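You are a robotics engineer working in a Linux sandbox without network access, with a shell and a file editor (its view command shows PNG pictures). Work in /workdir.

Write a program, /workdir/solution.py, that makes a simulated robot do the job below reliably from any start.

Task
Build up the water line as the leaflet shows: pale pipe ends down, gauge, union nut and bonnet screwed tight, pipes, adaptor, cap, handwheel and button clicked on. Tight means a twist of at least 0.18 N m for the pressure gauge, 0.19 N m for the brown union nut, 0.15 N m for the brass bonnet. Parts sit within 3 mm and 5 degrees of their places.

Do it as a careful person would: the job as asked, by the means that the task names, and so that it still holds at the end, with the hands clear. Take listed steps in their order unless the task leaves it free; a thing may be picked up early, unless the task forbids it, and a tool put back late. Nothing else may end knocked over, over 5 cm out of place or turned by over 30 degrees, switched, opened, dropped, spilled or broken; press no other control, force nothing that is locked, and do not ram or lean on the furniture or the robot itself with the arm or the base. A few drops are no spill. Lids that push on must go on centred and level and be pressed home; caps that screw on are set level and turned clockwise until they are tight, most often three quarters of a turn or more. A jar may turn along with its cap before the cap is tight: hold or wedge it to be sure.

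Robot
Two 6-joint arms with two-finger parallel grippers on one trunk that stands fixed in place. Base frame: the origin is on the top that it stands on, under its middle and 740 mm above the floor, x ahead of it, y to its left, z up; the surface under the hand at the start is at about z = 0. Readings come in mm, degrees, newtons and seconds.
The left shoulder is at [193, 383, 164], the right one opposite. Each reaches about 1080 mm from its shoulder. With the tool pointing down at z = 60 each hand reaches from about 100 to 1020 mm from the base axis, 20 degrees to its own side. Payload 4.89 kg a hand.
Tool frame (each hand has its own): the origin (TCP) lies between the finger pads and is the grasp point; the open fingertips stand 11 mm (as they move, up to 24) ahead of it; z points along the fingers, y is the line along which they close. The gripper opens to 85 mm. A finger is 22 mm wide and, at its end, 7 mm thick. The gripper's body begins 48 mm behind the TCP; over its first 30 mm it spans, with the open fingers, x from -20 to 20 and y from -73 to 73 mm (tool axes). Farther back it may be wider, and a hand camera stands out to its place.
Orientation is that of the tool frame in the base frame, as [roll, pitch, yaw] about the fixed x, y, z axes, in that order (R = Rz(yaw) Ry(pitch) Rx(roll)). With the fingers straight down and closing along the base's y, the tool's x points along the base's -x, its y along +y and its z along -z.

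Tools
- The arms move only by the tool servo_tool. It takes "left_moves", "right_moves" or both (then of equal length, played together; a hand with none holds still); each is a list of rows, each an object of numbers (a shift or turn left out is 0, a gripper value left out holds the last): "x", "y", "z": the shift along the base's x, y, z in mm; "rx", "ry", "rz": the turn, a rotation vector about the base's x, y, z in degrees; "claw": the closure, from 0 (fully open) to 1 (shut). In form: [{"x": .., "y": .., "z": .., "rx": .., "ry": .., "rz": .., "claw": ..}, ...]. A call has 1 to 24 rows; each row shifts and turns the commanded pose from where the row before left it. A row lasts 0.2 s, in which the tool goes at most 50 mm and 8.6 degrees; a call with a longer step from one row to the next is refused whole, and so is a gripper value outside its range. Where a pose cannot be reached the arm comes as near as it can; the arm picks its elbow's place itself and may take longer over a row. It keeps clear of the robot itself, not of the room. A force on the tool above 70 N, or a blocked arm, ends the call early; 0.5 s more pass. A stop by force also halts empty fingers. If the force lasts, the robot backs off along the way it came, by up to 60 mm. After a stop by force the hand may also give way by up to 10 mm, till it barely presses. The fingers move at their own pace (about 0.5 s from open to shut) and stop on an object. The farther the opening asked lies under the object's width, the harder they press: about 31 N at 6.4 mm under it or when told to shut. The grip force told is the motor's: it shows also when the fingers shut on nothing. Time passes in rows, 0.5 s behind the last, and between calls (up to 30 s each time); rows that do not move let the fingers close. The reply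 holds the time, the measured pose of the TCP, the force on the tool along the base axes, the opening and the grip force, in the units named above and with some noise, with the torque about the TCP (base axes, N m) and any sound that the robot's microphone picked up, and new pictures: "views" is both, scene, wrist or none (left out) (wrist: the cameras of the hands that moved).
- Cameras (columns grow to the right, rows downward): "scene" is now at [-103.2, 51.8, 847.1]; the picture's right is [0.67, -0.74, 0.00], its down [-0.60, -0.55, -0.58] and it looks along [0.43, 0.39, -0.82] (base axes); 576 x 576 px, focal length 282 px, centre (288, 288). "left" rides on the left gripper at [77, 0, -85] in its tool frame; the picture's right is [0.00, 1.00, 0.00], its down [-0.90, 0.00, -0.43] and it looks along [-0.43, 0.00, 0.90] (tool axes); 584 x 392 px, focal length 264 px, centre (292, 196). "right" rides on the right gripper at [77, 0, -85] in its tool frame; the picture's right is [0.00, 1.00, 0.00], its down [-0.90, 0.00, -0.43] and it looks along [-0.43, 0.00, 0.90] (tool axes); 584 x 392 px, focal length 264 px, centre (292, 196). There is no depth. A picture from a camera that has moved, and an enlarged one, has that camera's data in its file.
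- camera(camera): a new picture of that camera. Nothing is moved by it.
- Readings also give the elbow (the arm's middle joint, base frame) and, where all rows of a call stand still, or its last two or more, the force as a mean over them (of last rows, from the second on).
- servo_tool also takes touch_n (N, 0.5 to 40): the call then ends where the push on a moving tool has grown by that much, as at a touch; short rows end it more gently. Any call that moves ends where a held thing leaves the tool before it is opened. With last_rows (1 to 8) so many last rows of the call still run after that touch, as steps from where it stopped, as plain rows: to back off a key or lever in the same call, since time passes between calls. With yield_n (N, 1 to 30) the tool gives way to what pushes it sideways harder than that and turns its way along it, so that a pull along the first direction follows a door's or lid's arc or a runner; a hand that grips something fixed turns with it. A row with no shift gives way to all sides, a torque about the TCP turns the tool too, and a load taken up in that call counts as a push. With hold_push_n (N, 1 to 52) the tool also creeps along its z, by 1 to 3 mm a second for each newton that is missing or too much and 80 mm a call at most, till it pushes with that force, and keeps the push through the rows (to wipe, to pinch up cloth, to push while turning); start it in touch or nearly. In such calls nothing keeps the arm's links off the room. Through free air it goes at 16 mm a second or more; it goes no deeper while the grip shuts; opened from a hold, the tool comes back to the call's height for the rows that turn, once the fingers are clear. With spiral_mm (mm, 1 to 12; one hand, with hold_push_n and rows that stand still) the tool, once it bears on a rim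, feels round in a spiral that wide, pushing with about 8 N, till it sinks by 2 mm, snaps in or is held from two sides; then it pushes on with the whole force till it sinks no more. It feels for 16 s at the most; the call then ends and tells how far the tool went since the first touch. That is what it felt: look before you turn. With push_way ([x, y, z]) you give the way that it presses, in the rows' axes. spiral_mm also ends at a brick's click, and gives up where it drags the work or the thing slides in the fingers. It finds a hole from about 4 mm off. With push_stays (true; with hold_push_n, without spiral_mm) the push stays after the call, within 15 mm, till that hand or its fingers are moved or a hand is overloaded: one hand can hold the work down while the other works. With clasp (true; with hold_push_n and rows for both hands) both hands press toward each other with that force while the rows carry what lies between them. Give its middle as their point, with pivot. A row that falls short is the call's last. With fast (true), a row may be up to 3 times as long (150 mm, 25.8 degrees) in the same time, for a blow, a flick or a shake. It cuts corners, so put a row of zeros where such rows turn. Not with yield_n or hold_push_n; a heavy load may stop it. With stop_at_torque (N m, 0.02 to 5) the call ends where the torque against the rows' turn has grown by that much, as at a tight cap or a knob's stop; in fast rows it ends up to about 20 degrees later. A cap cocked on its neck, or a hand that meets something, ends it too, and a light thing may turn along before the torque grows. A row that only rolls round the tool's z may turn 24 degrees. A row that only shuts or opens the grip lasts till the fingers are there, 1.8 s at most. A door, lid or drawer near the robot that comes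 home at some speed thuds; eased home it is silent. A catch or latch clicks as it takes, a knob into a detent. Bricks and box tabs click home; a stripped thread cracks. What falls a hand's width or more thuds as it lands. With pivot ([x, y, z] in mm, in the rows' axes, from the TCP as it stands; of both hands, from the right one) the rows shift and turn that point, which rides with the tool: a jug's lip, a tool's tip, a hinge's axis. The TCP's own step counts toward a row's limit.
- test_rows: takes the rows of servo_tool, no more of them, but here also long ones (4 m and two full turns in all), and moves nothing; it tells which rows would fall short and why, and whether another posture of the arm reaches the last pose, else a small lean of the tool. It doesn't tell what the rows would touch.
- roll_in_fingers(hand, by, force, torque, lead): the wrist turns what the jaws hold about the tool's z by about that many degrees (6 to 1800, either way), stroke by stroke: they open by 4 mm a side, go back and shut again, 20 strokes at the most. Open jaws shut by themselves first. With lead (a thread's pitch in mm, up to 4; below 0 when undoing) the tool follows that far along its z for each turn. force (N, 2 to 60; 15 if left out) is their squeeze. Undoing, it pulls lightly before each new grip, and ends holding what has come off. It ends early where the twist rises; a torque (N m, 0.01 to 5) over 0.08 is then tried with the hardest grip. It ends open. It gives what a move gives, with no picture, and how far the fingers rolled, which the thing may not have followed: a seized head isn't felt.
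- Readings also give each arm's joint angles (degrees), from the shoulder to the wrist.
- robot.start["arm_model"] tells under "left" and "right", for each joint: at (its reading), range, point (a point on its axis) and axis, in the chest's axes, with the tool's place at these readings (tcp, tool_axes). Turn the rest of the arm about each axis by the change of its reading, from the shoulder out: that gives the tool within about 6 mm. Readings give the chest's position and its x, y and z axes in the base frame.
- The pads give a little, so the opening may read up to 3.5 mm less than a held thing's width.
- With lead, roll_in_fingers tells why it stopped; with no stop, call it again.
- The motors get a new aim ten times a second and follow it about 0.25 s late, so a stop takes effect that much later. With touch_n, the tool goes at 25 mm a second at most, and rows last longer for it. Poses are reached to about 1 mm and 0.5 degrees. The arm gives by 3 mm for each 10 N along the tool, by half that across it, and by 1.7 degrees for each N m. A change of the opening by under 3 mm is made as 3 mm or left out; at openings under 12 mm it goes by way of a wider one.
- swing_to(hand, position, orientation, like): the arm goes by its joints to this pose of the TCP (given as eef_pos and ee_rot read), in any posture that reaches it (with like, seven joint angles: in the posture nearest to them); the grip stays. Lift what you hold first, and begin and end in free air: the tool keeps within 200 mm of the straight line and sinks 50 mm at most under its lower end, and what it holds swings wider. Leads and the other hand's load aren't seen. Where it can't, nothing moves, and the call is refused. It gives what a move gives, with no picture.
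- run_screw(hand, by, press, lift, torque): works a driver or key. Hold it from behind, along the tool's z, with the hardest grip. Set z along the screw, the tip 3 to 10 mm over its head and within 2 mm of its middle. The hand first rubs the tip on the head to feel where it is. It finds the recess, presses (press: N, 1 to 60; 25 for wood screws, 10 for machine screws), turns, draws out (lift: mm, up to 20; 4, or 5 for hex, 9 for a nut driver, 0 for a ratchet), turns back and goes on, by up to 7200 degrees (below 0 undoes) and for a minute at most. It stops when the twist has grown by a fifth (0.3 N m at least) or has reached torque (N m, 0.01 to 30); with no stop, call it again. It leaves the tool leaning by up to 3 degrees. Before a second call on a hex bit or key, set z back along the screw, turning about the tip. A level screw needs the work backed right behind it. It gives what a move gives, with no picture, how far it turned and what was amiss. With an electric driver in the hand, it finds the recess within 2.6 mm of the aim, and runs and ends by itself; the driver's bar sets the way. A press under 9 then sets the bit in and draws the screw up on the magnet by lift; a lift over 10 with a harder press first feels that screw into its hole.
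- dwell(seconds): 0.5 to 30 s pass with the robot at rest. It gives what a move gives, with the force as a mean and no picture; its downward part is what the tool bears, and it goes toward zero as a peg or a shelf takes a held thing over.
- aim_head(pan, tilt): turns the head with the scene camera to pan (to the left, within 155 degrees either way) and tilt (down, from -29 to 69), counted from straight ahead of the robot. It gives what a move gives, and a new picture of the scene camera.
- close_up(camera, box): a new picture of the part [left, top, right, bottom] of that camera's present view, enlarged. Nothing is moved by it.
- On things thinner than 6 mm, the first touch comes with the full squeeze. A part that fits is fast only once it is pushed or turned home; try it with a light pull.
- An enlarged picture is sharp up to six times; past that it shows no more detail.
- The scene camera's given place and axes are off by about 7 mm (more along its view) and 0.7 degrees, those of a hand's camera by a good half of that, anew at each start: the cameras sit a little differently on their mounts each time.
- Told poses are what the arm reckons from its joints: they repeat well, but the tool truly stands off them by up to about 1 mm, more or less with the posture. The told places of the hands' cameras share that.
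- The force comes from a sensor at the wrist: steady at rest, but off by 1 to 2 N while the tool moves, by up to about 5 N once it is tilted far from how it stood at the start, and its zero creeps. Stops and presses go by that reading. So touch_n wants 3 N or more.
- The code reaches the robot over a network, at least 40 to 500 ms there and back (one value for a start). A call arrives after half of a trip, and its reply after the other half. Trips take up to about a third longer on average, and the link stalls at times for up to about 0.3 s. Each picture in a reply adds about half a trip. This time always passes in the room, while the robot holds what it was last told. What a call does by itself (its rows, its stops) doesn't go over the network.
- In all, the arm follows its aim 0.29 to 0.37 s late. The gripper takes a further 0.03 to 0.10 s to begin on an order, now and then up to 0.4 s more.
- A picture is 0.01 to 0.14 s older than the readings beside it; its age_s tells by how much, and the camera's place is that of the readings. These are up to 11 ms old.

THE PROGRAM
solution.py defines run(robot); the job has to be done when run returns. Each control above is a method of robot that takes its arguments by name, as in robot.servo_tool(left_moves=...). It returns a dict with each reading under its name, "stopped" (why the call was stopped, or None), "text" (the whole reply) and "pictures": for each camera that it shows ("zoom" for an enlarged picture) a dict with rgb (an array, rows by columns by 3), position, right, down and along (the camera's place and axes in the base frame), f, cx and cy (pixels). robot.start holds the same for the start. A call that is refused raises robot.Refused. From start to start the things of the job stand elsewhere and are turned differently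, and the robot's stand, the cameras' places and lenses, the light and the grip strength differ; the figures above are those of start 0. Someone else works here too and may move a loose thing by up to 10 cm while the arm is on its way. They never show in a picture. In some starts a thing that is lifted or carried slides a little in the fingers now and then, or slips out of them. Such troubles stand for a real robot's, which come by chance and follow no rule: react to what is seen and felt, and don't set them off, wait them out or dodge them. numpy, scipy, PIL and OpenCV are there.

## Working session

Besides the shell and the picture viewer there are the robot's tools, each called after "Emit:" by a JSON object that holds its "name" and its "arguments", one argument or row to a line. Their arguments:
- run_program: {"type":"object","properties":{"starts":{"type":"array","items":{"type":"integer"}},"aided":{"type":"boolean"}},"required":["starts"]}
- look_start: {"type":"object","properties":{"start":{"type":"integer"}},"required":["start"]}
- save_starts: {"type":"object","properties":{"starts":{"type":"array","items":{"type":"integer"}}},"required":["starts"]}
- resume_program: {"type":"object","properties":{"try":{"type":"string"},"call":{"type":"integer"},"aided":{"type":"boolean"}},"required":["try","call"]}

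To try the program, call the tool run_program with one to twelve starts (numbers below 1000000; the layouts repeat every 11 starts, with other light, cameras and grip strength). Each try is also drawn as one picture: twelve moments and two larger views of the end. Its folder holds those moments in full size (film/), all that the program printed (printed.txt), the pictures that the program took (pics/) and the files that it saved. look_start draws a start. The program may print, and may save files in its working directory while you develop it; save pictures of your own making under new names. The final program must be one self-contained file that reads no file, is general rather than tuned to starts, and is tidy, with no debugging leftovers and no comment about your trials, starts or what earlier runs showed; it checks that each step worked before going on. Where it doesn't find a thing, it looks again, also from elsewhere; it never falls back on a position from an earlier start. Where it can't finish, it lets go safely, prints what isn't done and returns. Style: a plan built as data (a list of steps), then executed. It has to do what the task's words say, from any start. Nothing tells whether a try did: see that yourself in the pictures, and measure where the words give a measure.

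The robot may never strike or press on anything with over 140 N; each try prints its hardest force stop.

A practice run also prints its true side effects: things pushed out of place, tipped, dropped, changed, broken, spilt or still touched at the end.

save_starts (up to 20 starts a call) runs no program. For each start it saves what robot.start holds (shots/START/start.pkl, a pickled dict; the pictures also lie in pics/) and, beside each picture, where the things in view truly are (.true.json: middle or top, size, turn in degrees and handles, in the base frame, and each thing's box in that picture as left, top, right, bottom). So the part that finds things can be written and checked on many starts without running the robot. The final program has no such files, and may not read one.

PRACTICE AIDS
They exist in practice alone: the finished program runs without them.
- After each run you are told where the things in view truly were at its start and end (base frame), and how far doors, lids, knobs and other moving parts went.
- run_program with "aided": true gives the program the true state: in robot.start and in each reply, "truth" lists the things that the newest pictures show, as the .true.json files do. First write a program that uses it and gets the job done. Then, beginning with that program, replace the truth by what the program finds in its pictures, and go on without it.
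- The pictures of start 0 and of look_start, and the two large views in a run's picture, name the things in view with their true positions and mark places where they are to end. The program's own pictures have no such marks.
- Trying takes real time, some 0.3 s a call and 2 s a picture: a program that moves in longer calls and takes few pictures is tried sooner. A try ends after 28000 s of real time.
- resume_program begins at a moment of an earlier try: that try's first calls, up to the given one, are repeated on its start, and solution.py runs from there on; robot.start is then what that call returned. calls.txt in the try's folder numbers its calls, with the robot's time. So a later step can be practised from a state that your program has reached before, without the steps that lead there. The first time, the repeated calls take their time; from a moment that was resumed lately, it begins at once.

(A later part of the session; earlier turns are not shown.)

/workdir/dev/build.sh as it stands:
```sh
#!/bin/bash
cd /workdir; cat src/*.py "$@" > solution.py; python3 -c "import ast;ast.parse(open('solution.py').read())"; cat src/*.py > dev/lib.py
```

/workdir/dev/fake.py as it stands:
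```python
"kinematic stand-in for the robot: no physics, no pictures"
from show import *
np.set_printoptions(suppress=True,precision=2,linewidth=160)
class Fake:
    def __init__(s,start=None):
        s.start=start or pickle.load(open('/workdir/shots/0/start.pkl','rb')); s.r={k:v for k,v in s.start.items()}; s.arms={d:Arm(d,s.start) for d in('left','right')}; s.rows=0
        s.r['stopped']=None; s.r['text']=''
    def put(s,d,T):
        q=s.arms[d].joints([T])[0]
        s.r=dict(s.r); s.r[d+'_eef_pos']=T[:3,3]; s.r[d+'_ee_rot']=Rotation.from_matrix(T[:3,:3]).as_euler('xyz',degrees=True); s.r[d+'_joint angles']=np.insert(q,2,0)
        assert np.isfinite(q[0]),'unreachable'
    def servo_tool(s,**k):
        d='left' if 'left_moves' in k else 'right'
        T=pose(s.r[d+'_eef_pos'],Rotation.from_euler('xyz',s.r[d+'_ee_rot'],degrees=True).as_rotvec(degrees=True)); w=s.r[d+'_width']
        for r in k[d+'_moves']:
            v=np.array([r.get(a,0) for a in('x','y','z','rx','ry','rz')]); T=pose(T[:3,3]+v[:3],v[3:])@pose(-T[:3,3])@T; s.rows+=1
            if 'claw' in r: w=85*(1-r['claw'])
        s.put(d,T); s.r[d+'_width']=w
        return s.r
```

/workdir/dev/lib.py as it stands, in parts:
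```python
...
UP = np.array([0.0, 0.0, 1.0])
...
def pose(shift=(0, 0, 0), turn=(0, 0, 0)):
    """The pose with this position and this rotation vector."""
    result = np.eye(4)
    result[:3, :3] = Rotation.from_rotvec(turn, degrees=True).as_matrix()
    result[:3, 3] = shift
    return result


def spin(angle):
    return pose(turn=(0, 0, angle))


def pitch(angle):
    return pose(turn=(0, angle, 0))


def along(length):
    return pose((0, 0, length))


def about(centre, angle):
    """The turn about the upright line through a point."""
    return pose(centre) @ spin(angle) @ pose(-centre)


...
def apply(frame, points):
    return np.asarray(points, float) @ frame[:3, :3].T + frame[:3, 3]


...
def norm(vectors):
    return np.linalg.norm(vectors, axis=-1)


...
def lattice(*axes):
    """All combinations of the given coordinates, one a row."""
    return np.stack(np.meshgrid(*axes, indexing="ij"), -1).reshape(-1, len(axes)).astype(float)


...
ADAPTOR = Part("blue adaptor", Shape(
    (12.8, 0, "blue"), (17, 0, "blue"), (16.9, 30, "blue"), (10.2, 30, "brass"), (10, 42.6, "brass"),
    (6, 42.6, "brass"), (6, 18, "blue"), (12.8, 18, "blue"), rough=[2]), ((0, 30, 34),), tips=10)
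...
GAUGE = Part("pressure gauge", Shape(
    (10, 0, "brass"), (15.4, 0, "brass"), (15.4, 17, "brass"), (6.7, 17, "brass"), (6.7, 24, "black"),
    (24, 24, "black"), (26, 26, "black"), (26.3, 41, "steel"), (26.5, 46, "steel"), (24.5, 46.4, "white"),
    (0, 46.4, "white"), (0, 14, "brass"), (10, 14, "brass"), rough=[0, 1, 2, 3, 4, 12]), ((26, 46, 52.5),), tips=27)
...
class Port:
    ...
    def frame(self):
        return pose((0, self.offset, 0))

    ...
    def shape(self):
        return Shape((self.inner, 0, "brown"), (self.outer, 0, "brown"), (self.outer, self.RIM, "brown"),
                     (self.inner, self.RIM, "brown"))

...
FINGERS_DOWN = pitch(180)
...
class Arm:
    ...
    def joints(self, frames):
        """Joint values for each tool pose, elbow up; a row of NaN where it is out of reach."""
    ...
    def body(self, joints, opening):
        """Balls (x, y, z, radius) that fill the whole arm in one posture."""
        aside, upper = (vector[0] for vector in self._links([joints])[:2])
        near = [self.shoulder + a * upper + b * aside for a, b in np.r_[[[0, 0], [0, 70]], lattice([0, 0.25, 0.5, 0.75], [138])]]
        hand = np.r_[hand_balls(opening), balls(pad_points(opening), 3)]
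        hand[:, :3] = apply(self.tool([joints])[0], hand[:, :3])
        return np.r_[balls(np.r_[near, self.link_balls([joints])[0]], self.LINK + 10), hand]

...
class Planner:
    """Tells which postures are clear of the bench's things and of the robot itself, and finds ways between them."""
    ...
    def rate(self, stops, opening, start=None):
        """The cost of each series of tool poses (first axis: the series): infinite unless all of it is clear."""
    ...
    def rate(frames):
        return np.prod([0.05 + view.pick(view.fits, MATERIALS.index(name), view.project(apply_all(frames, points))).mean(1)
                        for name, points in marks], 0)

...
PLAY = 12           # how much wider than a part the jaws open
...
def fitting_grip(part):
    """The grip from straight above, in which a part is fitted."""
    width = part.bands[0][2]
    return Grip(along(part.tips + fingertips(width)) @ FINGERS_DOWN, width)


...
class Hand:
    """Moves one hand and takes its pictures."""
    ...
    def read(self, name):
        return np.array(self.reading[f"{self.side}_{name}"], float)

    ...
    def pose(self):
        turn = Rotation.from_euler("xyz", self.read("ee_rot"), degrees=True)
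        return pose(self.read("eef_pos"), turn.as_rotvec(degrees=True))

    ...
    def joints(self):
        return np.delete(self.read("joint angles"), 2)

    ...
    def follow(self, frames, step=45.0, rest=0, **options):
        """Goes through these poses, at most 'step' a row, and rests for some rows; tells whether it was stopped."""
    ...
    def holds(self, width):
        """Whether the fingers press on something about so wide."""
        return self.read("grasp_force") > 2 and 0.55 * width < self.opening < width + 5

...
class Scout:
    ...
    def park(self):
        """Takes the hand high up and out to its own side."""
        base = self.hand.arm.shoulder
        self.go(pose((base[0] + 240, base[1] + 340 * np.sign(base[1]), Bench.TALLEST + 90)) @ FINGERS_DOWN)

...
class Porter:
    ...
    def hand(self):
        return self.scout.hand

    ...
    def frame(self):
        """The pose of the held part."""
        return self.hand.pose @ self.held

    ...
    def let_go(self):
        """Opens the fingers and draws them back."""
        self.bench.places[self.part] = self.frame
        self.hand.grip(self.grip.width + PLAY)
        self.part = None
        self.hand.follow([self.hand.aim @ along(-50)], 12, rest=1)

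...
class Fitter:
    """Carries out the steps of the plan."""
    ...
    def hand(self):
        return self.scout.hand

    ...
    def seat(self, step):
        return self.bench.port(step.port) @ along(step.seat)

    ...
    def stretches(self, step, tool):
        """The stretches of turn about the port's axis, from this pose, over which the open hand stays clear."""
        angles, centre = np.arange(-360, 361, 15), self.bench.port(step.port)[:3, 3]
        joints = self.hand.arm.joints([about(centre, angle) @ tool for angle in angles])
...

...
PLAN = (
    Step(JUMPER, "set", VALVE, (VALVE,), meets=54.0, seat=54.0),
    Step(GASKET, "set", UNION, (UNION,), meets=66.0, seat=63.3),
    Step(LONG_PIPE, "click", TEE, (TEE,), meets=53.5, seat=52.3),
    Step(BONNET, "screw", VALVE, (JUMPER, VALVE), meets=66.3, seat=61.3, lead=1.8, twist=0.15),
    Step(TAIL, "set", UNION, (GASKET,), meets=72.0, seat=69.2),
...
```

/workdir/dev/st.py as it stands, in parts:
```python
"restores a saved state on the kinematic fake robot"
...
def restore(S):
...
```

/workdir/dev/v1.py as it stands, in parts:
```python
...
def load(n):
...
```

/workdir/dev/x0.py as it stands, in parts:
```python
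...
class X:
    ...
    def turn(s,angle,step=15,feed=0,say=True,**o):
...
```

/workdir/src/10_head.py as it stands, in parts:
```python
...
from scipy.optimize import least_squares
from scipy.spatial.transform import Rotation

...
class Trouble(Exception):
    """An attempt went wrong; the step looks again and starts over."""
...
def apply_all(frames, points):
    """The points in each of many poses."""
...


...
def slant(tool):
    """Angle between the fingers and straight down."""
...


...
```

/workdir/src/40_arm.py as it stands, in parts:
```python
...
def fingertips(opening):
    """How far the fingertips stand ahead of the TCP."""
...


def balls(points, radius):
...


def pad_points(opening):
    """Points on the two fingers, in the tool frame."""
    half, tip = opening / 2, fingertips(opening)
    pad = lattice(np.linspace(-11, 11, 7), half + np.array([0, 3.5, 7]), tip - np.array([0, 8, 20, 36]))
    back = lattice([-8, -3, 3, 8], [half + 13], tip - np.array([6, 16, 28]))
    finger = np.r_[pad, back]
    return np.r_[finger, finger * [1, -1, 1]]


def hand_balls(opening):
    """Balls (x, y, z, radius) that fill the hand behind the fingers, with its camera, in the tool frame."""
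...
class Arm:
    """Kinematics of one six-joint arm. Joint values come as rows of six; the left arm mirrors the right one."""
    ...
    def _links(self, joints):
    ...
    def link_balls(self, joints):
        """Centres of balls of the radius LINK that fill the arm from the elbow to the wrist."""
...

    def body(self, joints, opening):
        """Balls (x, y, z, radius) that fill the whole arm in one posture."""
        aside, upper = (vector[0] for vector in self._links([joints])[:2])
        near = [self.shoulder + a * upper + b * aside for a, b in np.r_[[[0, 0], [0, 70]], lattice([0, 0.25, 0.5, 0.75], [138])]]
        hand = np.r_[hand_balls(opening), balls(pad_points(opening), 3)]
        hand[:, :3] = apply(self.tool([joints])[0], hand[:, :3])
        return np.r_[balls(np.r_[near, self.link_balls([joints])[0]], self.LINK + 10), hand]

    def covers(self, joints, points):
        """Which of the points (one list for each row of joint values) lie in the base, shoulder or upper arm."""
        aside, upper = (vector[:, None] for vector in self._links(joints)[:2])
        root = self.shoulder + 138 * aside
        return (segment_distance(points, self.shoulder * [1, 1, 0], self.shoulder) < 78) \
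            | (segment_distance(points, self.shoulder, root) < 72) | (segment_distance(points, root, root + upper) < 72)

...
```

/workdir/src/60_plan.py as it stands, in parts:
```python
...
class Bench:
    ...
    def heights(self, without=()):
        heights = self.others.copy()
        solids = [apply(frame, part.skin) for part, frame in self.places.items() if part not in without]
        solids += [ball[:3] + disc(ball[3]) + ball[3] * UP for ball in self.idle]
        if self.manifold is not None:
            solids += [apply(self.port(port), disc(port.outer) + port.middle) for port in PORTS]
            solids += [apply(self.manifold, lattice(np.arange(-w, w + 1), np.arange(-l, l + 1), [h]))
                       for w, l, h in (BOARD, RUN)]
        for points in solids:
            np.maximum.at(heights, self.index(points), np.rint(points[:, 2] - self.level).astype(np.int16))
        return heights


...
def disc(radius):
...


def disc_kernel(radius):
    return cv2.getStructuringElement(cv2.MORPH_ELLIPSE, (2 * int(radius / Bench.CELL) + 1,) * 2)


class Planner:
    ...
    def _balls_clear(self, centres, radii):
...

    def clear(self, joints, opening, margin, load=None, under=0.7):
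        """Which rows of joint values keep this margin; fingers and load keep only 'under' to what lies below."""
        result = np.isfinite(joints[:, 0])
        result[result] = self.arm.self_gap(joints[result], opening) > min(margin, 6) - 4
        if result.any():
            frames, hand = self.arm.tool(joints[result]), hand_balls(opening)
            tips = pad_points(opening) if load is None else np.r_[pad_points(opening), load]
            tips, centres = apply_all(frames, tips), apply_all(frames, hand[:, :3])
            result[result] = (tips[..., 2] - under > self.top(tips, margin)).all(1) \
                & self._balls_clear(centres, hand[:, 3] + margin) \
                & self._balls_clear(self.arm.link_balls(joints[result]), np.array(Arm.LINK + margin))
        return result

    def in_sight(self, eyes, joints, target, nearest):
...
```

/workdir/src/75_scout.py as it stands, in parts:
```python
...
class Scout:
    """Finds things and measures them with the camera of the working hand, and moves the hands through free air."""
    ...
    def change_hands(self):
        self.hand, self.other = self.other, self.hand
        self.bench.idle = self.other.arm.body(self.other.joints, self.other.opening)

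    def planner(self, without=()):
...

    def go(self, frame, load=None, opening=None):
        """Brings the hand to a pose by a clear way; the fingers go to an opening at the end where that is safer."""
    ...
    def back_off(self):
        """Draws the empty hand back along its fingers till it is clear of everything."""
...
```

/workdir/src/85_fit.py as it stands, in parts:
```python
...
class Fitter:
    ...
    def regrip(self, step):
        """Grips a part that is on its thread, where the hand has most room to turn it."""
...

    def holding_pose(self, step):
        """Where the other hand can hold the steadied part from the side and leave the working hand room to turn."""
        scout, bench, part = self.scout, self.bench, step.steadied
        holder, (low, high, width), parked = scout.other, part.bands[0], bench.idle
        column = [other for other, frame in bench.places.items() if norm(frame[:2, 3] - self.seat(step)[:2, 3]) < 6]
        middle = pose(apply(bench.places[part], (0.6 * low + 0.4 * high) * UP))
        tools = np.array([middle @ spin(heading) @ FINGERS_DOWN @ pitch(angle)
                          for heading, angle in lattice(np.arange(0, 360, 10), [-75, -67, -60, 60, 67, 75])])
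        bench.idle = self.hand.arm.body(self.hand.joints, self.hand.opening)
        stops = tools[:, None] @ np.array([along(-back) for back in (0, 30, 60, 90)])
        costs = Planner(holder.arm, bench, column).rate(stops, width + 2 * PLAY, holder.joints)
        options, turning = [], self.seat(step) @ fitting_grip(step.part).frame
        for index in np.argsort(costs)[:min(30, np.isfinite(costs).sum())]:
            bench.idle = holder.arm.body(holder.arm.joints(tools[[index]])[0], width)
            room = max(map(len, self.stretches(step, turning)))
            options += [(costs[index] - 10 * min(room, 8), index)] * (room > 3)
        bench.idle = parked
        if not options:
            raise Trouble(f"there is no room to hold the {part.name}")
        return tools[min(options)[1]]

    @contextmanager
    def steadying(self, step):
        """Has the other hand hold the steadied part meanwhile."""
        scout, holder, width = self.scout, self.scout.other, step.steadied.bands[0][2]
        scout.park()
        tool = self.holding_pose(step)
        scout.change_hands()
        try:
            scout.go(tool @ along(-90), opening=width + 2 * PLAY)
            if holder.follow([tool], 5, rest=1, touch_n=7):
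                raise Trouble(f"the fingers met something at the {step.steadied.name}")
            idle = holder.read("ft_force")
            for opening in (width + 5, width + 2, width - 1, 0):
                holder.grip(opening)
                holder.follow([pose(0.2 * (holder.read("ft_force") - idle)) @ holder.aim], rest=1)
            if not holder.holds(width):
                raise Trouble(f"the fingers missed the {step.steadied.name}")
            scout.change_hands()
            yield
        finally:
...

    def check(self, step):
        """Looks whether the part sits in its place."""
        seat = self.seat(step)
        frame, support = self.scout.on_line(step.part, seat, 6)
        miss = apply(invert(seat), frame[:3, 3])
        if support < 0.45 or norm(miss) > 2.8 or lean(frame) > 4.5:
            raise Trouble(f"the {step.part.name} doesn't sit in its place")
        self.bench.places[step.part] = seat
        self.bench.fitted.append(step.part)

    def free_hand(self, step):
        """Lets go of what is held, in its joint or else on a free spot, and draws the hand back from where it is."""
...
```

```bash
cd /workdir/dev; cat > f3.py <<'E'
from st import *
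import sys,time
for run_ in sys.argv[1:]:
    S=pickle.load(open(f'/workdir/runs/{run_}/states.pkl','rb'))[0]
    r,s=restore(S); f=Fitter(s); b=s.bench
    for step in PLAN:
        b.places[step.part]=f.seat(step)
        if step.part is GAUGE: break
        b.fitted.append(step.part)
    s.park(); part=ADAPTOR; holder=s.other; low,high,width=part.bands[0]
    print(b.manifold[:3,3], b.places[part][:3,3], s.hand.side)
    column = [other for other, frame in b.places.items() if norm(frame[:2, 3] - f.seat(step)[:2, 3]) < 6]
    middle = pose(apply(b.places[part], (0.6 * low + 0.4 * high) * UP))
    L=lattice(np.arange(0, 360, 10), [-90,-82,-75, -67, -60,-52,52, 60, 67, 75,82,90])
    tools = np.array([middle @ spin(heading) @ FINGERS_DOWN @ pitch(angle) for heading, angle in L])
    b.idle = s.hand.arm.body(s.hand.joints, s.hand.opening)
    stops = tools[:, None] @ np.array([along(-back) for back in (0, 30, 60, 90)])
    costs = Planner(holder.arm, b, column).rate(stops, width + 2 * PLAY, holder.joints)
    J=holder.arm.joints(tools); print('reach',np.isfinite(J[:,0]).sum(),'clear',np.isfinite(costs).sum())
    for i in np.flatnonzero(np.isfinite(J[:,0])):
        if not np.isfinite(costs[i]): continue
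        b.idle = holder.arm.body(J[i], width)
        print(L[i],tools[i][:3,2].round(2),costs[i].round(),J[i].round(),[(int(x[0]),int(x[-1])) for x in f.stretches(step,f.seat(step)@fitting_grip(GAUGE).frame) if len(x)])
E
python3 f3.py 031_start5 031_start8
```

```text
[340.06 424.02  -0.05] [340.23 519.02 118.95] left
reach 108 clear 6
[100. -52.] [-0.14  0.78 -0.62] 73.0 [ 58.  61.  53. 157.  58. -29.] [(-90, -75), (270, 285)]
[110. -52.] [-0.27  0.74 -0.62] 21.0 [ 56.  63.  48. 148.  51. -40.] [(-75, -75), (285, 285)]
[280.  52.] [-0.14  0.78 -0.62] 75.0 [ 58.  61.  53. 157.  58. 151.] []
[280.  60.] [-0.15  0.85 -0.5 ] 76.0 [ 57.  63.  55. 170.  54. 155.] []
[290.  52.] [-0.27  0.74 -0.62] 15.0 [ 56.  63.  48. 148.  51. 140.] []
[290.  60.] [-0.3   0.81 -0.5 ] 44.0 [ 55.  65.  50. 160.  45. 145.] []
[ 339.93 -274.97    0.42] [ 339.7  -179.97  119.42] right
reach 271 clear 8
[20. 52.] [-0.74 -0.27 -0.62] 71.0 [38. 37. 79. 82. 48. 45.] []
[30. 52.] [-0.68 -0.39 -0.62] 20.0 [37. 33. 87. 94. 43. 56.] []
[40. 52.] [-0.6  -0.51 -0.62] 15.0 [ 36.  29.  96. 108.  40.  68.] []
[40. 60.] [-0.66 -0.56 -0.5 ] 81.0 [ 35.  31.  95. 102.  33.  61.] []
[200. -52.] [-0.74 -0.27 -0.62] 70.0 [  38.   37.   79.   82.   48. -135.] [(-345, -345), (15, 15)]
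[210. -52.] [-0.68 -0.39 -0.62] 19.0 [  37.   33.   87.   94.   43. -124.] [(-330, -330), (30, 30)]
[220. -60.] [-0.66 -0.56 -0.5 ] 80.0 [  35.   31.   95.  102.   33. -119.] [(-345, -300), (-150, -120), (15, 60), (210, 240)]
[220. -52.] [-0.6  -0.51 -0.62] 14.0 [  36.   29.   96.  108.   40. -112.] [(-315, -315), (45, 45)]
```

```bash
cd /workdir; python3 - <<'E'
p='src/60_plan.py'; s=open(p).read()
s=s.replace("solids += [ball[:3] + disc(ball[3]) + ball[3] * UP for ball in self.idle]","solids += [ball[:3] + dome(ball[3]) for ball in self.idle]")
s=s.replace('''def disc_kernel(radius):''','''def dome(radius):
    return disc(radius) + np.sqrt(radius ** 2 - norm(disc(radius)) ** 2)[:, None] * UP


def disc_kernel(radius):''')
open(p,'w').write(s)
E
dev/build.sh dev/d0.py; cd dev; cat > f3.py <<'E'
from st import *
import sys,time
S0=pickle.load(open(f'/workdir/runs/031_start5/states.pkl','rb'))[0]
for c,side in (((340,425),'left'),((290,375),'left'),((340,325),'left'),((340,-275),'right'),((290,-325),'right')):
    S=dict(S0,manifold=pose((*c,0)),others=0*S0['others'],places={},side=side)
    if side=='right': S['joints']=np.array([0,20,80,100,90,0.])
    r,s=restore(S); f=Fitter(s); b=s.bench
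    for step in PLAN:
        b.places[step.part]=f.seat(step)
        if step.part is GAUGE: break
        b.fitted.append(step.part)
    s.park(); part=ADAPTOR; holder=s.other; low,high,width=part.bands[0]
    print(b.manifold[:3,3], b.places[part][:3,3], s.hand.side)
    column = [other for other, frame in b.places.items() if norm(frame[:2, 3] - f.seat(step)[:2, 3]) < 6]
    L=lattice(np.arange(0, 360, 5), [-90,-82,-75, -67, -60,-52,52, 60, 67, 75,82,90],[10],[0,-6,-12])
    tools = np.array([pose(apply(b.places[part], h * UP)) @ spin(heading) @ FINGERS_DOWN @ pitch(angle)@along(d) for heading, angle,h,d in L])
    b.idle = s.hand.arm.body(s.hand.joints, s.hand.opening)
    stops = tools[:, None] @ np.array([along(-back) for back in (0, 30, 60)])
    costs = Planner(holder.arm, b, column).rate(stops, width + PLAY, holder.joints)
    J=holder.arm.joints(tools); print('reach',np.isfinite(J[:,0]).sum(),'clear',np.isfinite(costs).sum())
    out=[]
    T=f.seat(step)@fitting_grip(GAUGE).frame; turns=np.array([about(T[:3,3],a)@T for a in range(0,360,15)]); Q=s.hand.arm.joints(turns)
    M=[s.hand.arm.body(q,64.5) if np.isfinite(q[0]) else None for q in Q]
    for i in np.flatnonzero(np.isfinite(costs)):
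        B= holder.arm.body(J[i], width)
        gap=np.array([(norm(m[:,None,:3]-B[:,:3])-m[:,None,3]-B[:,3]).min() if m is not None else -99 for m in M])
        out.append((-(gap>4).sum(),-gap.max(),i,gap))
    for n,_,i,gap in sorted(out,key=lambda o:o[:2])[:6]:
        print(L[i],tools[i][:3,2].round(2),costs[i].round(),J[i].round(),-n,gap.round().astype(int))
E
python3 f3.py
```

```text
[340. 425.   0.] [340. 520. 119.] left
reach 651 clear 134
[120. -75.  10. -12.] [-0.48  0.84 -0.26] 96.0 [ 52.  74.  42. 170.  26. -33.] 23 [ 19  19  19  19  19  20  21  23  26  23  21  20  19  19  19 -99  19  20  21  23  26  23  21  20]
[125. -75.  10.  -6.] [-0.55  0.79 -0.26] 65.0 [ 52.  76.  37. 159.  22. -41.] 23 [ 20  17  17  18  18  20  22  22  25  24  22  21  20  17  17 -99  18  20  22  22  25  24  22  21]
[125. -75.  10. -12.] [-0.55  0.79 -0.26] 48.0 [ 51.  75.  38. 159.  22. -42.] 23 [ 19  19  19  19  19  19  21  22  25  24  22  21  19  19  19 -99  19  19  21  22  25  24  22  21]
[120. -67.  10. -12.] [-0.46  0.8  -0.39] 37.0 [ 53.  68.  46. 156.  32. -43.] 23 [  9   7   7   7   9  13  16  18  22  18  16  13   9   7   7 -99   9  13  16  18  22  18  16  13]
[135. -67.  10. -12.] [-0.65  0.65 -0.39] 35.0 [ 51.  72.  31. 118.  24. -74.] 23 [ 13   9   7   7   7   9  13  16  18  22  18  16  13   9   7 -99   7   9  13  16  18  22  18  16]
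[115. -67.  10. -12.] [-0.39  0.83 -0.39] 51.0 [ 53.  67.  49. 164.  36. -36.] 23 [  8   7   7   7  11  14  16  19  21  17  15  13   8   7   7 -99  11  14  16  19  21  17  15  13]
[290. 375.   0.] [290. 470. 119.] left
reach 831 clear 52
[135. -67.  10. -12.] [-0.65  0.65 -0.39] 94.0 [ 52.  60.  57. 133.  24. -72.] 23 [ 13   9   7   7   7   9  13  16  18  22  18  16  13   9   7 -99   7   9  13  16  18  22  18  16]
[150. -67.  10. -12.] [-0.8   0.46 -0.39] 43.0 [  52.   68.   32.   81.   24. -110.] 23 [ 16  13   9   7   7   7   9  13  16  18  22  18  16  13   9 -99   7   7   9  13  16  18  22  18]
[145. -67.  10. -12.] [-0.75  0.53 -0.39] 42.0 [ 52.  63.  43. 100.  23. -98.] 23 [ 15  13   8   7   7   7  11  14  16  19  21  17  15  13   8 -99   7   7  11  14  16  19  21  17]
[140. -67.  10. -12.] [-0.71  0.59 -0.39] 59.0 [ 52.  61.  51. 117.  23. -85.] 23 [ 14  11   7   7   7   8  13  15  17  21  19  16  14  11   7 -99   7   8  13  15  17  21  19  16]
[150. -67.  10.  -6.] [-0.8   0.46 -0.39] 43.0 [  52.   68.   32.   83.   24. -109.] 18 [ 17  13   5   3   3   3   5  13  17  18  22  18  17  13   5 -99   3   3   5  13  17  18  22  18]
[145. -67.  10.  -6.] [-0.75  0.53 -0.39] 60.0 [ 52.  64.  43. 101.  23. -97.] 16 [ 16  10   4   3   3   3   7  16  18  19  20  18  16  10   4 -99   3   3   7  16  18  19  20  18]Traceback (most recent call last):
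  File "/workdir/dev/f3.py", line 12, in <module>
    s.park(); part=ADAPTOR; holder=s.other; low,high,width=part.bands[0]
    ~~~~~~^^
  File "/workdir/dev/lib.py", line 1336, in park
    self.go(pose((base[0] + 240, base[1] + 340 * np.sign(base[1]), Bench.TALLEST + 90)) @ FINGERS_DOWN)
    ~~~~~~~^^^^^^^^^^^^^^^^^^^^^^^^^^^^^^^^^^^^^^^^^^^^^^^^^^^^^^^^^^^^^^^^^^^^^^^^^^^^^^^^^^^^^^^^^^^^
  File "/workdir/dev/lib.py", line 1318, in go
    raise Trouble("there is no clear way for the arm")
lib.Trouble: there is no clear way for the arm
```

```bash
cd /workdir/dev; sed -i "s/    if side=='right': S\['joints'\]=.*/    S['joints']=np.array([0,0,80,80,90,0.])/; s/\[-90,-82,-75, -67, -60,-52,52, 60, 67, 75,82,90\],\[10\],\[0,-6,-12\]/[-90,-82,-75, -67, -60,60, 67, 75,82,90],[12],[-13]/; s/out.append((-(gap>4).sum(),-gap.max(),i,gap))/out.append((-(gap>4).sum(),costs[i]-3*np.sort(gap)[-7],i,gap))/; s/key=lambda o:o\[:2\]/key=lambda o:o[1]/" f3.py; python3 f3.py
```

```text
[340. 425.   0.] [340. 520. 119.] left
reach 173 clear 36
[125. -75.  12. -13.] [-0.55  0.79 -0.26] 48.0 [ 51.  74.  39. 159.  22. -42.] 23 [ 17  17  17  17  17  17  19  20  23  22  20  19  17  17  17 -99  17  17  19  20  23  22  20  19]
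[125. -67.  12. -13.] [-0.53  0.75 -0.39] 32.0 [ 52.  69.  42. 146.  28. -52.] 23 [ 10   7   7   7   8  11  14  15  19  17  14  12  10   7   7 -99   8  11  14  15  19  17  14  12]
[115. -60.  12. -13.] [-0.37  0.78 -0.5 ] 19.0 [ 54.  64.  50. 153.  41. -42.] 12 [ -6  -6  -7  -7  -1   7   9  12  14  10   8   2  -6  -6  -7 -99  -1   7   9  12  14  10   8   2]
[130. -67.  12. -13.] [-0.59  0.71 -0.39] 34.0 [ 52.  70.  38. 133.  26. -62.] 23 [ 11   8   7   7   7  10  12  14  17  19  15  14  11   8   7 -99   7  10  12  14  17  19  15  14]
[140. -67.  12. -13.] [-0.71  0.59 -0.39] 36.0 [ 51.  77.  19.  99.  23. -87.] 23 [ 12  10   7   7   7   8  11  14  15  19  17  14  12  10   7 -99   7   8  11  14  15  19  17  14]
[135. -67.  12. -13.] [-0.65  0.65 -0.39] 35.0 [ 51.  72.  31. 118.  24. -74.] 23 [ 11   9   7   7   7   9  11  14  16  20  16  14  11   9   7 -99   7   9  11  14  16  20  16  14]
[290. 375.   0.] [290. 470. 119.] left
reach 215 clear 12
[145. -67.  12. -13.] [-0.75  0.53 -0.39] 42.0 [ 52.  63.  43.  99.  23. -98.] 23 [ 14  11   8   7   7   7  10  12  14  17  19  15  14  11   8 -99   7   7  10  12  14  17  19  15]
[150. -67.  12. -13.] [-0.8   0.46 -0.39] 43.0 [  52.   68.   31.   81.   24. -110.] 23 [ 14  11   9   7   7   7   9  11  14  16  20  16  14  11   9 -99   7   7   9  11  14  16  20  16]
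[145. -60.  12. -13.] [-0.71  0.5  -0.5 ] 35.0 [ 53.  62.  42. 100.  30. -94.] 12 [  8   2  -6  -6  -7  -7  -1   7   9  12  14  10   8   2  -6 -99  -7  -7  -1   7   9  12  14  10]
[150. -60.  12. -13.] [-0.75  0.43 -0.5 ] 36.0 [  53.   66.   31.   86.   31. -104.] 14 [  9   6  -3  -7  -7  -7  -3   6   9  11  16  11   9   6  -3 -99  -7  -7  -3   6   9  11  16  11]
[140. -67.  12. -13.] [-0.71  0.59 -0.39] 59.0 [ 52.  61.  51. 116.  23. -85.] 23 [ 12  10   7   7   7   8  11  14  15  19  17  14  12  10   7 -99   7   8  11  14  15  19  17  14]
[330.  67.  12. -13.] [-0.8   0.46 -0.39] 44.0 [52. 68. 31. 81. 24. 70.] 7 [  9   0 -11 -15 -15 -15 -11   0   4  -1  -1  -1   4   0 -11 -99 -15 -15 -11   0   9  10   9  10]
[340. 325.   0.] [340. 420. 119.] left
reach 228 clear 45
[150. -75.  12. -13.] [-0.84  0.48 -0.26] 40.0 [  47.   69.   29.   57.   20. -133.] 23 [ 19  18  17  17  17  17  17  18  19  21  24  21  19  18 -99  17  17  17  17  18  19  21  24  21]
[330.  75.  12. -13.] [-0.84  0.48 -0.26] 41.0 [47. 69. 29. 57. 20. 47.] 17 [ 19  15   6   3   3   3   6  15  19  13  13  13  19  15 -99   3   3   3   6  15  19  21  24  21]
[125. -67.  12. -13.] [-0.53  0.75 -0.39] 32.0 [ 47.  55.  70. 152.  26. -61.] 23 [ 10   7   7   7   8  11  14  15  19  17  14  12  10   7 -99   7   8  11  14  15  19  17  14  12]
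[145. -67.  12. -13.] [-0.75  0.53 -0.39] 33.0 [  47.   60.   47.   89.   24. -110.] 23 [ 14  11   8   7   7   7  10  12  14  17  19  15  14  11 -99   7   7   7  10  12  14  17  19  15]
[130. -67.  12. -13.] [-0.59  0.71 -0.39] 33.0 [ 47.  55.  67. 138.  24. -72.] 23 [ 11   8   7   7   7  10  12  14  17  19  15  14  11   8 -99   7   7  10  12  14  17  19  15  14]
[150. -67.  12. -13.] [-0.8   0.46 -0.39] 33.0 [  47.   65.   36.   73.   26. -120.] 23 [ 14  11   9   7   7   7   9  11  14  16  20  16  14  11 -99   7   7   7   9  11  14  16  20  16]
[ 340. -275.    0.] [ 340. -180.  119.] right
reach 392 clear 196
[ 10.  90.  12. -13.] [-0.98 -0.17 -0.  ] 16.0 [36. 64. 43. 17. 44.  0.] 23 [ 30  31  29  28  28  28  29  29  28  28  28  28  30 -99  29  28  28  28  29  29  28  28  28  28]
[ 15.  90.  12. -13.] [-0.97 -0.26 -0.  ] 19.0 [35. 61. 50. 21. 40.  0.] 23 [ 30  32  30  28  28  28  29  29  29  28  28  28  30 -99  30  28  28  28  29  29  29  28  28  28]
[ 20.  90.  12. -13.] [-0.94 -0.34 -0.  ] 23.0 [34. 58. 56. 24. 36.  0.] 23 [ 29  31  30  28  28  28  28  29  29  28  28  28  29 -99  30  28  28  28  28  29  29  28  28  28]
[ 25.  90.  12. -13.] [-0.91 -0.42 -0.  ] 26.0 [33. 55. 62. 27. 32.  0.] 23 [ 28  30  31  29  28  28  28  29  29  28  28  28  28 -99  31  29  28  28  28  29  29  28  28  28]
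[ 30.  90.  12. -13.] [-0.87 -0.5  -0.  ] 30.0 [32. 52. 68. 30. 28.  0.] 23 [ 28  30  32  30  28  28  28  29  29  29  28  28  28 -99  32  30  28  28  28  29  29  29  28  28]
[  5.  82.  12. -13.] [-0.99 -0.09 -0.14] 15.0 [38. 62. 42. 25. 48.  7.] 23 [ 27  26  24  24  20  15  15  15  16  23  24  24  27 -99  24  24  20  15  15  15  16  23  24  24]
[ 290. -325.    0.] [ 290. -230.  119.] right
reach 357 clear 147
[ 10.  90.  12. -13.] [-0.98 -0.17 -0.  ] 22.0 [42. 65. 41. 16. 38.  0.] 23 [ 30  31  29  28  28  28  29  29  28  28  28  28  30 -99  29  28  28  28  29  29  28  28  28  28]
[ 15.  90.  12. -13.] [-0.97 -0.26 -0.  ] 25.0 [41. 62. 49. 20. 34.  0.] 23 [ 30  32  30  28  28  28  29  29  29  28  28  28  30 -99  30  28  28  28  29  29  29  28  28  28]
[ 20.  90.  12. -13.] [-0.94 -0.34 -0.  ] 28.0 [40. 58. 55. 24. 30.  0.] 23 [ 29  31  30  28  28  28  28  29  29  28  28  28  29 -99  30  28  28  28  28  29  29  28  28  28]
[  5.  82.  12. -13.] [-0.99 -0.09 -0.14] 17.0 [43. 63. 41. 25. 43.  9.] 23 [ 27  26  24  24  20  15  15  15  16  23  24  24  27 -99  24  24  20  15  15  15  16  23  24  24]
[ 25.  90.  12. -13.] [-0.91 -0.42 -0.  ] 32.0 [39. 55. 62. 27. 26.  0.] 23 [ 28  30  31  29  28  28  28  29  29  28  28  28  28 -99  31  29  28  28  28  29  29  28  28  28]
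[ 10.  82.  12. -13.] [-0.98 -0.17 -0.14] 20.0 [42. 59. 48. 30. 39. 10.] 23 [ 26  27  24  24  23  16  15  15  15  20  24  24  26 -99  24  24  23  16  15  15  15  20  24  24]
```

```bash
cd /workdir; python3 - <<'E'
p='src/60_plan.py'; s=open(p).read()
s=s.replace("        solids += [ball[:3] + dome(ball[3]) for ball in self.idle]\n","")
s=s.replace('''def dome(radius):
    return disc(radius) + np.sqrt(radius ** 2 - norm(disc(radius)) ** 2)[:, None] * UP


''','')
s=s.replace('''                & self._balls_clear(self.arm.link_balls(joints[result]), np.array(Arm.LINK + margin))
''','''                & self._balls_clear(self.arm.link_balls(joints[result]), np.array(Arm.LINK + margin))
            result[result] = gaps(self.arm.body(joints[result], opening), self.bench.idle) > margin
''')
open(p,'w').write(s)
p='src/40_arm.py'; s=open(p).read()
a=s.index("    def body(self"); b=s.index("    def covers(")
s=s[:a]+'''    def body(self, joints, opening):
        """For each row of joint values, balls (x, y, z, radius) that fill the whole arm with room to spare."""
        aside, upper = self._links(joints)[:2]
        shares = np.r_[[[0, 0, -100], [0, 0, 0], [0, 70, 0]], lattice([0, 0.25, 0.5, 0.75], [138], [0])]
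        near = np.stack([self.shoulder + a * upper + b * aside + c * UP for a, b, c in shares], 1)
        fingers = lattice([-5, 5], np.array([-1, 1]) * (opening / 2 + 5), fingertips(opening) - np.array([6, 18, 30]))
        hand = np.r_[hand_balls(opening), balls(fingers, 10)]
        centres = np.concatenate([apply_all(self.tool(joints), hand[:, :3]), near, self.link_balls(joints)], 1)
        radii = np.r_[hand[:, 3], np.full(centres.shape[1] - len(hand), self.LINK + 15)]
        return np.dstack([centres, np.tile(radii, (len(joints), 1))])

'''+s[b:]
s=s.replace('''def pad_points(opening):''','''def gaps(bodies, other):
    """How far each of many bodies of balls keeps from another one."""
    spans = (cdist(body[:, :3], other[:, :3]) - other[:, 3] - body[:, 3:] for body in bodies)
    return np.array([span.min(initial=np.inf) for span in spans])


def pad_points(opening):''')
open(p,'w').write(s)
p='src/10_head.py'; s=open(p).read()
s=s.replace("from scipy.spatial.transform","from scipy.spatial.distance import cdist\nfrom scipy.spatial.transform")
open(p,'w').write(s)
p='src/75_scout.py'; s=open(p).read()
s=s.replace("self.other.arm.body(self.other.joints, self.other.opening)","self.other.arm.body([self.other.joints], self.other.opening)[0]")
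open(p,'w').write(s)
p='src/85_fit.py'; s=open(p).read()
a=s.index("    def holding_pose"); b=s.index("    def check(")
s=s[:a]+'''    def holding_pose(self, step):
        """Where the hand can hold the steadied part from the side and leave the other one room to turn."""
        hand, bench, turner, (low, high, width) = self.hand, self.bench, self.scout.other.arm, step.steadied.bands[0]
        column = [part for part, frame in bench.places.items() if norm(frame[:2, 3] - self.seat(step)[:2, 3]) < 6]
        middle = pose(apply(bench.places[step.steadied], (0.6 * low + 0.4 * high) * UP))
        tools = np.array([middle @ spin(heading) @ FINGERS_DOWN @ pitch(side * angle) @ along(11 - fingertips(width))
                          for heading, side, angle in lattice(np.arange(0, 360, 5), [-1, 1], [60, 67, 75, 82, 90])])
        stops = tools[:, None] @ np.array([along(-back) for back in (0, 30, 60)])
        costs = self.scout.planner(column).rate(stops, width + PLAY, hand.joints)
        grip = fitting_grip(step.part)
        turning = turner.joints([self.seat(step) @ spin(turn) @ grip.frame for turn in range(0, 360, 30)])
        turning = turner.body(turning[np.isfinite(turning[:, 0])], grip.width + PLAY)
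        for index in np.flatnonzero(np.isfinite(costs)):
            room = np.median(gaps(turning, hand.arm.body(hand.arm.joints(tools[[index]]), width)[0]))
            costs[index] -= 3 * min(room, 20) if room > 5 else -np.inf
        if not np.isfinite(costs.min()):
            raise Trouble(f"there is no room to hold the {step.steadied.name}")
        return tools[costs.argmin()]

    @contextmanager
    def steadying(self, step):
        """Has the other hand hold the steadied part meanwhile."""
        scout, holder, width = self.scout, self.scout.other, step.steadied.bands[0][2]
        scout.park()
        scout.change_hands()
        try:
            tool = self.holding_pose(step)
            scout.go(tool @ along(-60), opening=width + PLAY)
            if holder.follow([tool], 4, rest=1, touch_n=7):
                raise Trouble(f"the fingers met something at the {step.steadied.name}")
            for opening in (width + 6, width + 2, width - 2, 0):
                holder.aim, idle = holder.pose, holder.read("ft_force")
                holder.grip(opening)
                holder.follow([pose(0.25 * (holder.read("ft_force") - idle)) @ holder.aim], rest=1)
            if not holder.holds(width):
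                raise Trouble(f"the fingers missed the {step.steadied.name}")
            scout.change_hands()
            yield
        finally:
            if self.hand is not holder:
                self.free_hand(step)
                scout.park()
                scout.change_hands()
            if holder.opening > scout.NARROW + 3:
                holder.grip(width + PLAY)
            scout.back_off()
            scout.park()
            scout.change_hands()

'''+s[b:]
open(p,'w').write(s)
E
dev/build.sh dev/d0.py; cd dev; cat > f2.py <<'E'
from st import *
import sys,time
S0=pickle.load(open(f'/workdir/runs/031_start5/states.pkl','rb'))[0]
for c,side in (((340,425),'left'),((290,375),'left'),((340,325),'left'),((340,-275),'right'),((290,-325),'right')):
    S=dict(S0,manifold=pose((*c,0)),others=0*S0['others'],places={},side=side,joints=np.array([0,0,80,80,90,0.]))
    r,s=restore(S); f=Fitter(s); b=s.bench
    for step in PLAN:
        b.places[step.part]=f.seat(step)
        if step.part is GAUGE: break
        b.fitted.append(step.part)
    s.park(); t=time.time()
    Hand.holds=lambda h,w:True
    with f.steadying(step):
        T=s.other.pose; print(c,'holder',T[:3,3].round(),'slant',slant(T).round(),'z',T[:3,2].round(2),s.other.joints.round(),[ (x[0],x[-1]) for x in f.stretches(step,f.seat(step)@fitting_grip(GAUGE).frame)],time.time()-t)
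        Scout.measure=lambda s,p:None
        f.regrip(step); print(' main',s.hand.joints.round(),gaps(s.hand.arm.body([s.hand.joints],64),b.idle)); f.porter.let_go()
    print(r.rows,time.time()-t)
E
python3 f2.py
```

```text
Traceback (most recent call last):
  File "/workdir/dev/f2.py", line 14, in <module>
    T=s.other.pose; print(c,'holder',T[:3,3].round(),'slant',slant(T).round(),'z',T[:3,2].round(2),s.other.joints.round(),[ (x[0],x[-1]) for x in f.stretches(step,f.seat(step)@fitting_grip(GAUGE).frame)],time.time()-t)
                                                             ^^^^^^^^^^^^^^
AttributeError: 'float' object has no attribute 'round'
```

```bash
cd /workdir; python3 - <<'E'
p='src/85_fit.py'; s=open(p).read()
s=s.replace('''            for opening in (width + 6, width + 2, width - 2, 0):
                holder.aim, idle = holder.pose, holder.read("ft_force")
                holder.grip(opening)
                holder.follow([pose(0.25 * (holder.read("ft_force") - idle)) @ holder.aim], rest=1)
''','''            holder.aim = holder.pose
            for opening in (width + 4, 0):
                holder.grip(opening)
                holder.follow([holder.pose], rest=1)
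''')
open(p,'w').write(s)
E
dev/build.sh dev/d0.py; cd dev; sed -i 's/slant(T).round()/round(slant(T))/' f2.py; python3 f2.py
```

```text
(340, 425) holder [347. 510. 134.] slant 75 z [-0.55  0.79 -0.26] [ 51.  74.  39. 159.  22. -42.] [(np.int64(-360), np.int64(-150)), (np.int64(-120), np.int64(210)), (np.int64(240), np.int64(360))] 0.7272858619689941
 main [-46. -31. 133. 103.  90. -76.] [22.38]
221 1.4072904586791992
(290, 375) holder [300. 463. 136.] slant 67 z [-0.75  0.53 -0.39] [ 52.  63.  43.  99.  23. -98.] [(np.int64(-360), np.int64(-150)), (np.int64(-120), np.int64(210)), (np.int64(240), np.int64(360))] 0.7080473899841309
 main [-47. -45. 138.  93.  90. -77.] [24.28]
221 1.3740551471710205
(340, 325) holder [351. 414. 134.] slant 75 z [-0.84  0.48 -0.26] [  47.   69.   29.   57.   20. -133.] [(np.int64(-360), np.int64(-165)), (np.int64(-135), np.int64(195)), (np.int64(225), np.int64(360))] 0.4342041015625
 main [-29. -34. 135. 100.  90. -74.] [25.71]
223 0.9415073394775391
(340, -275) holder [ 353. -179.  133.] slant 82 z [-0.99 -0.09 -0.14] [38. 62. 42. 25. 48.  7.] [(np.int64(-360), np.int64(-180)), (np.int64(-150), np.int64(180)), (np.int64(210), np.int64(360))] 1.2372429370880127
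 main [ 19. -18. 126. 109.  90. -71.] [15.3]
230 2.2474019527435303
(290, -325) holder [ 303. -229.  133.] slant 82 z [-0.99 -0.09 -0.14] [43. 63. 41. 25. 43.  9.] [(np.int64(-360), np.int64(-180)), (np.int64(-150), np.int64(180)), (np.int64(210), np.int64(360))] 1.312143087387085
 main [ 13. -31. 133. 103.  90. -77.] [15.3]
227 1.9452300071716309
```

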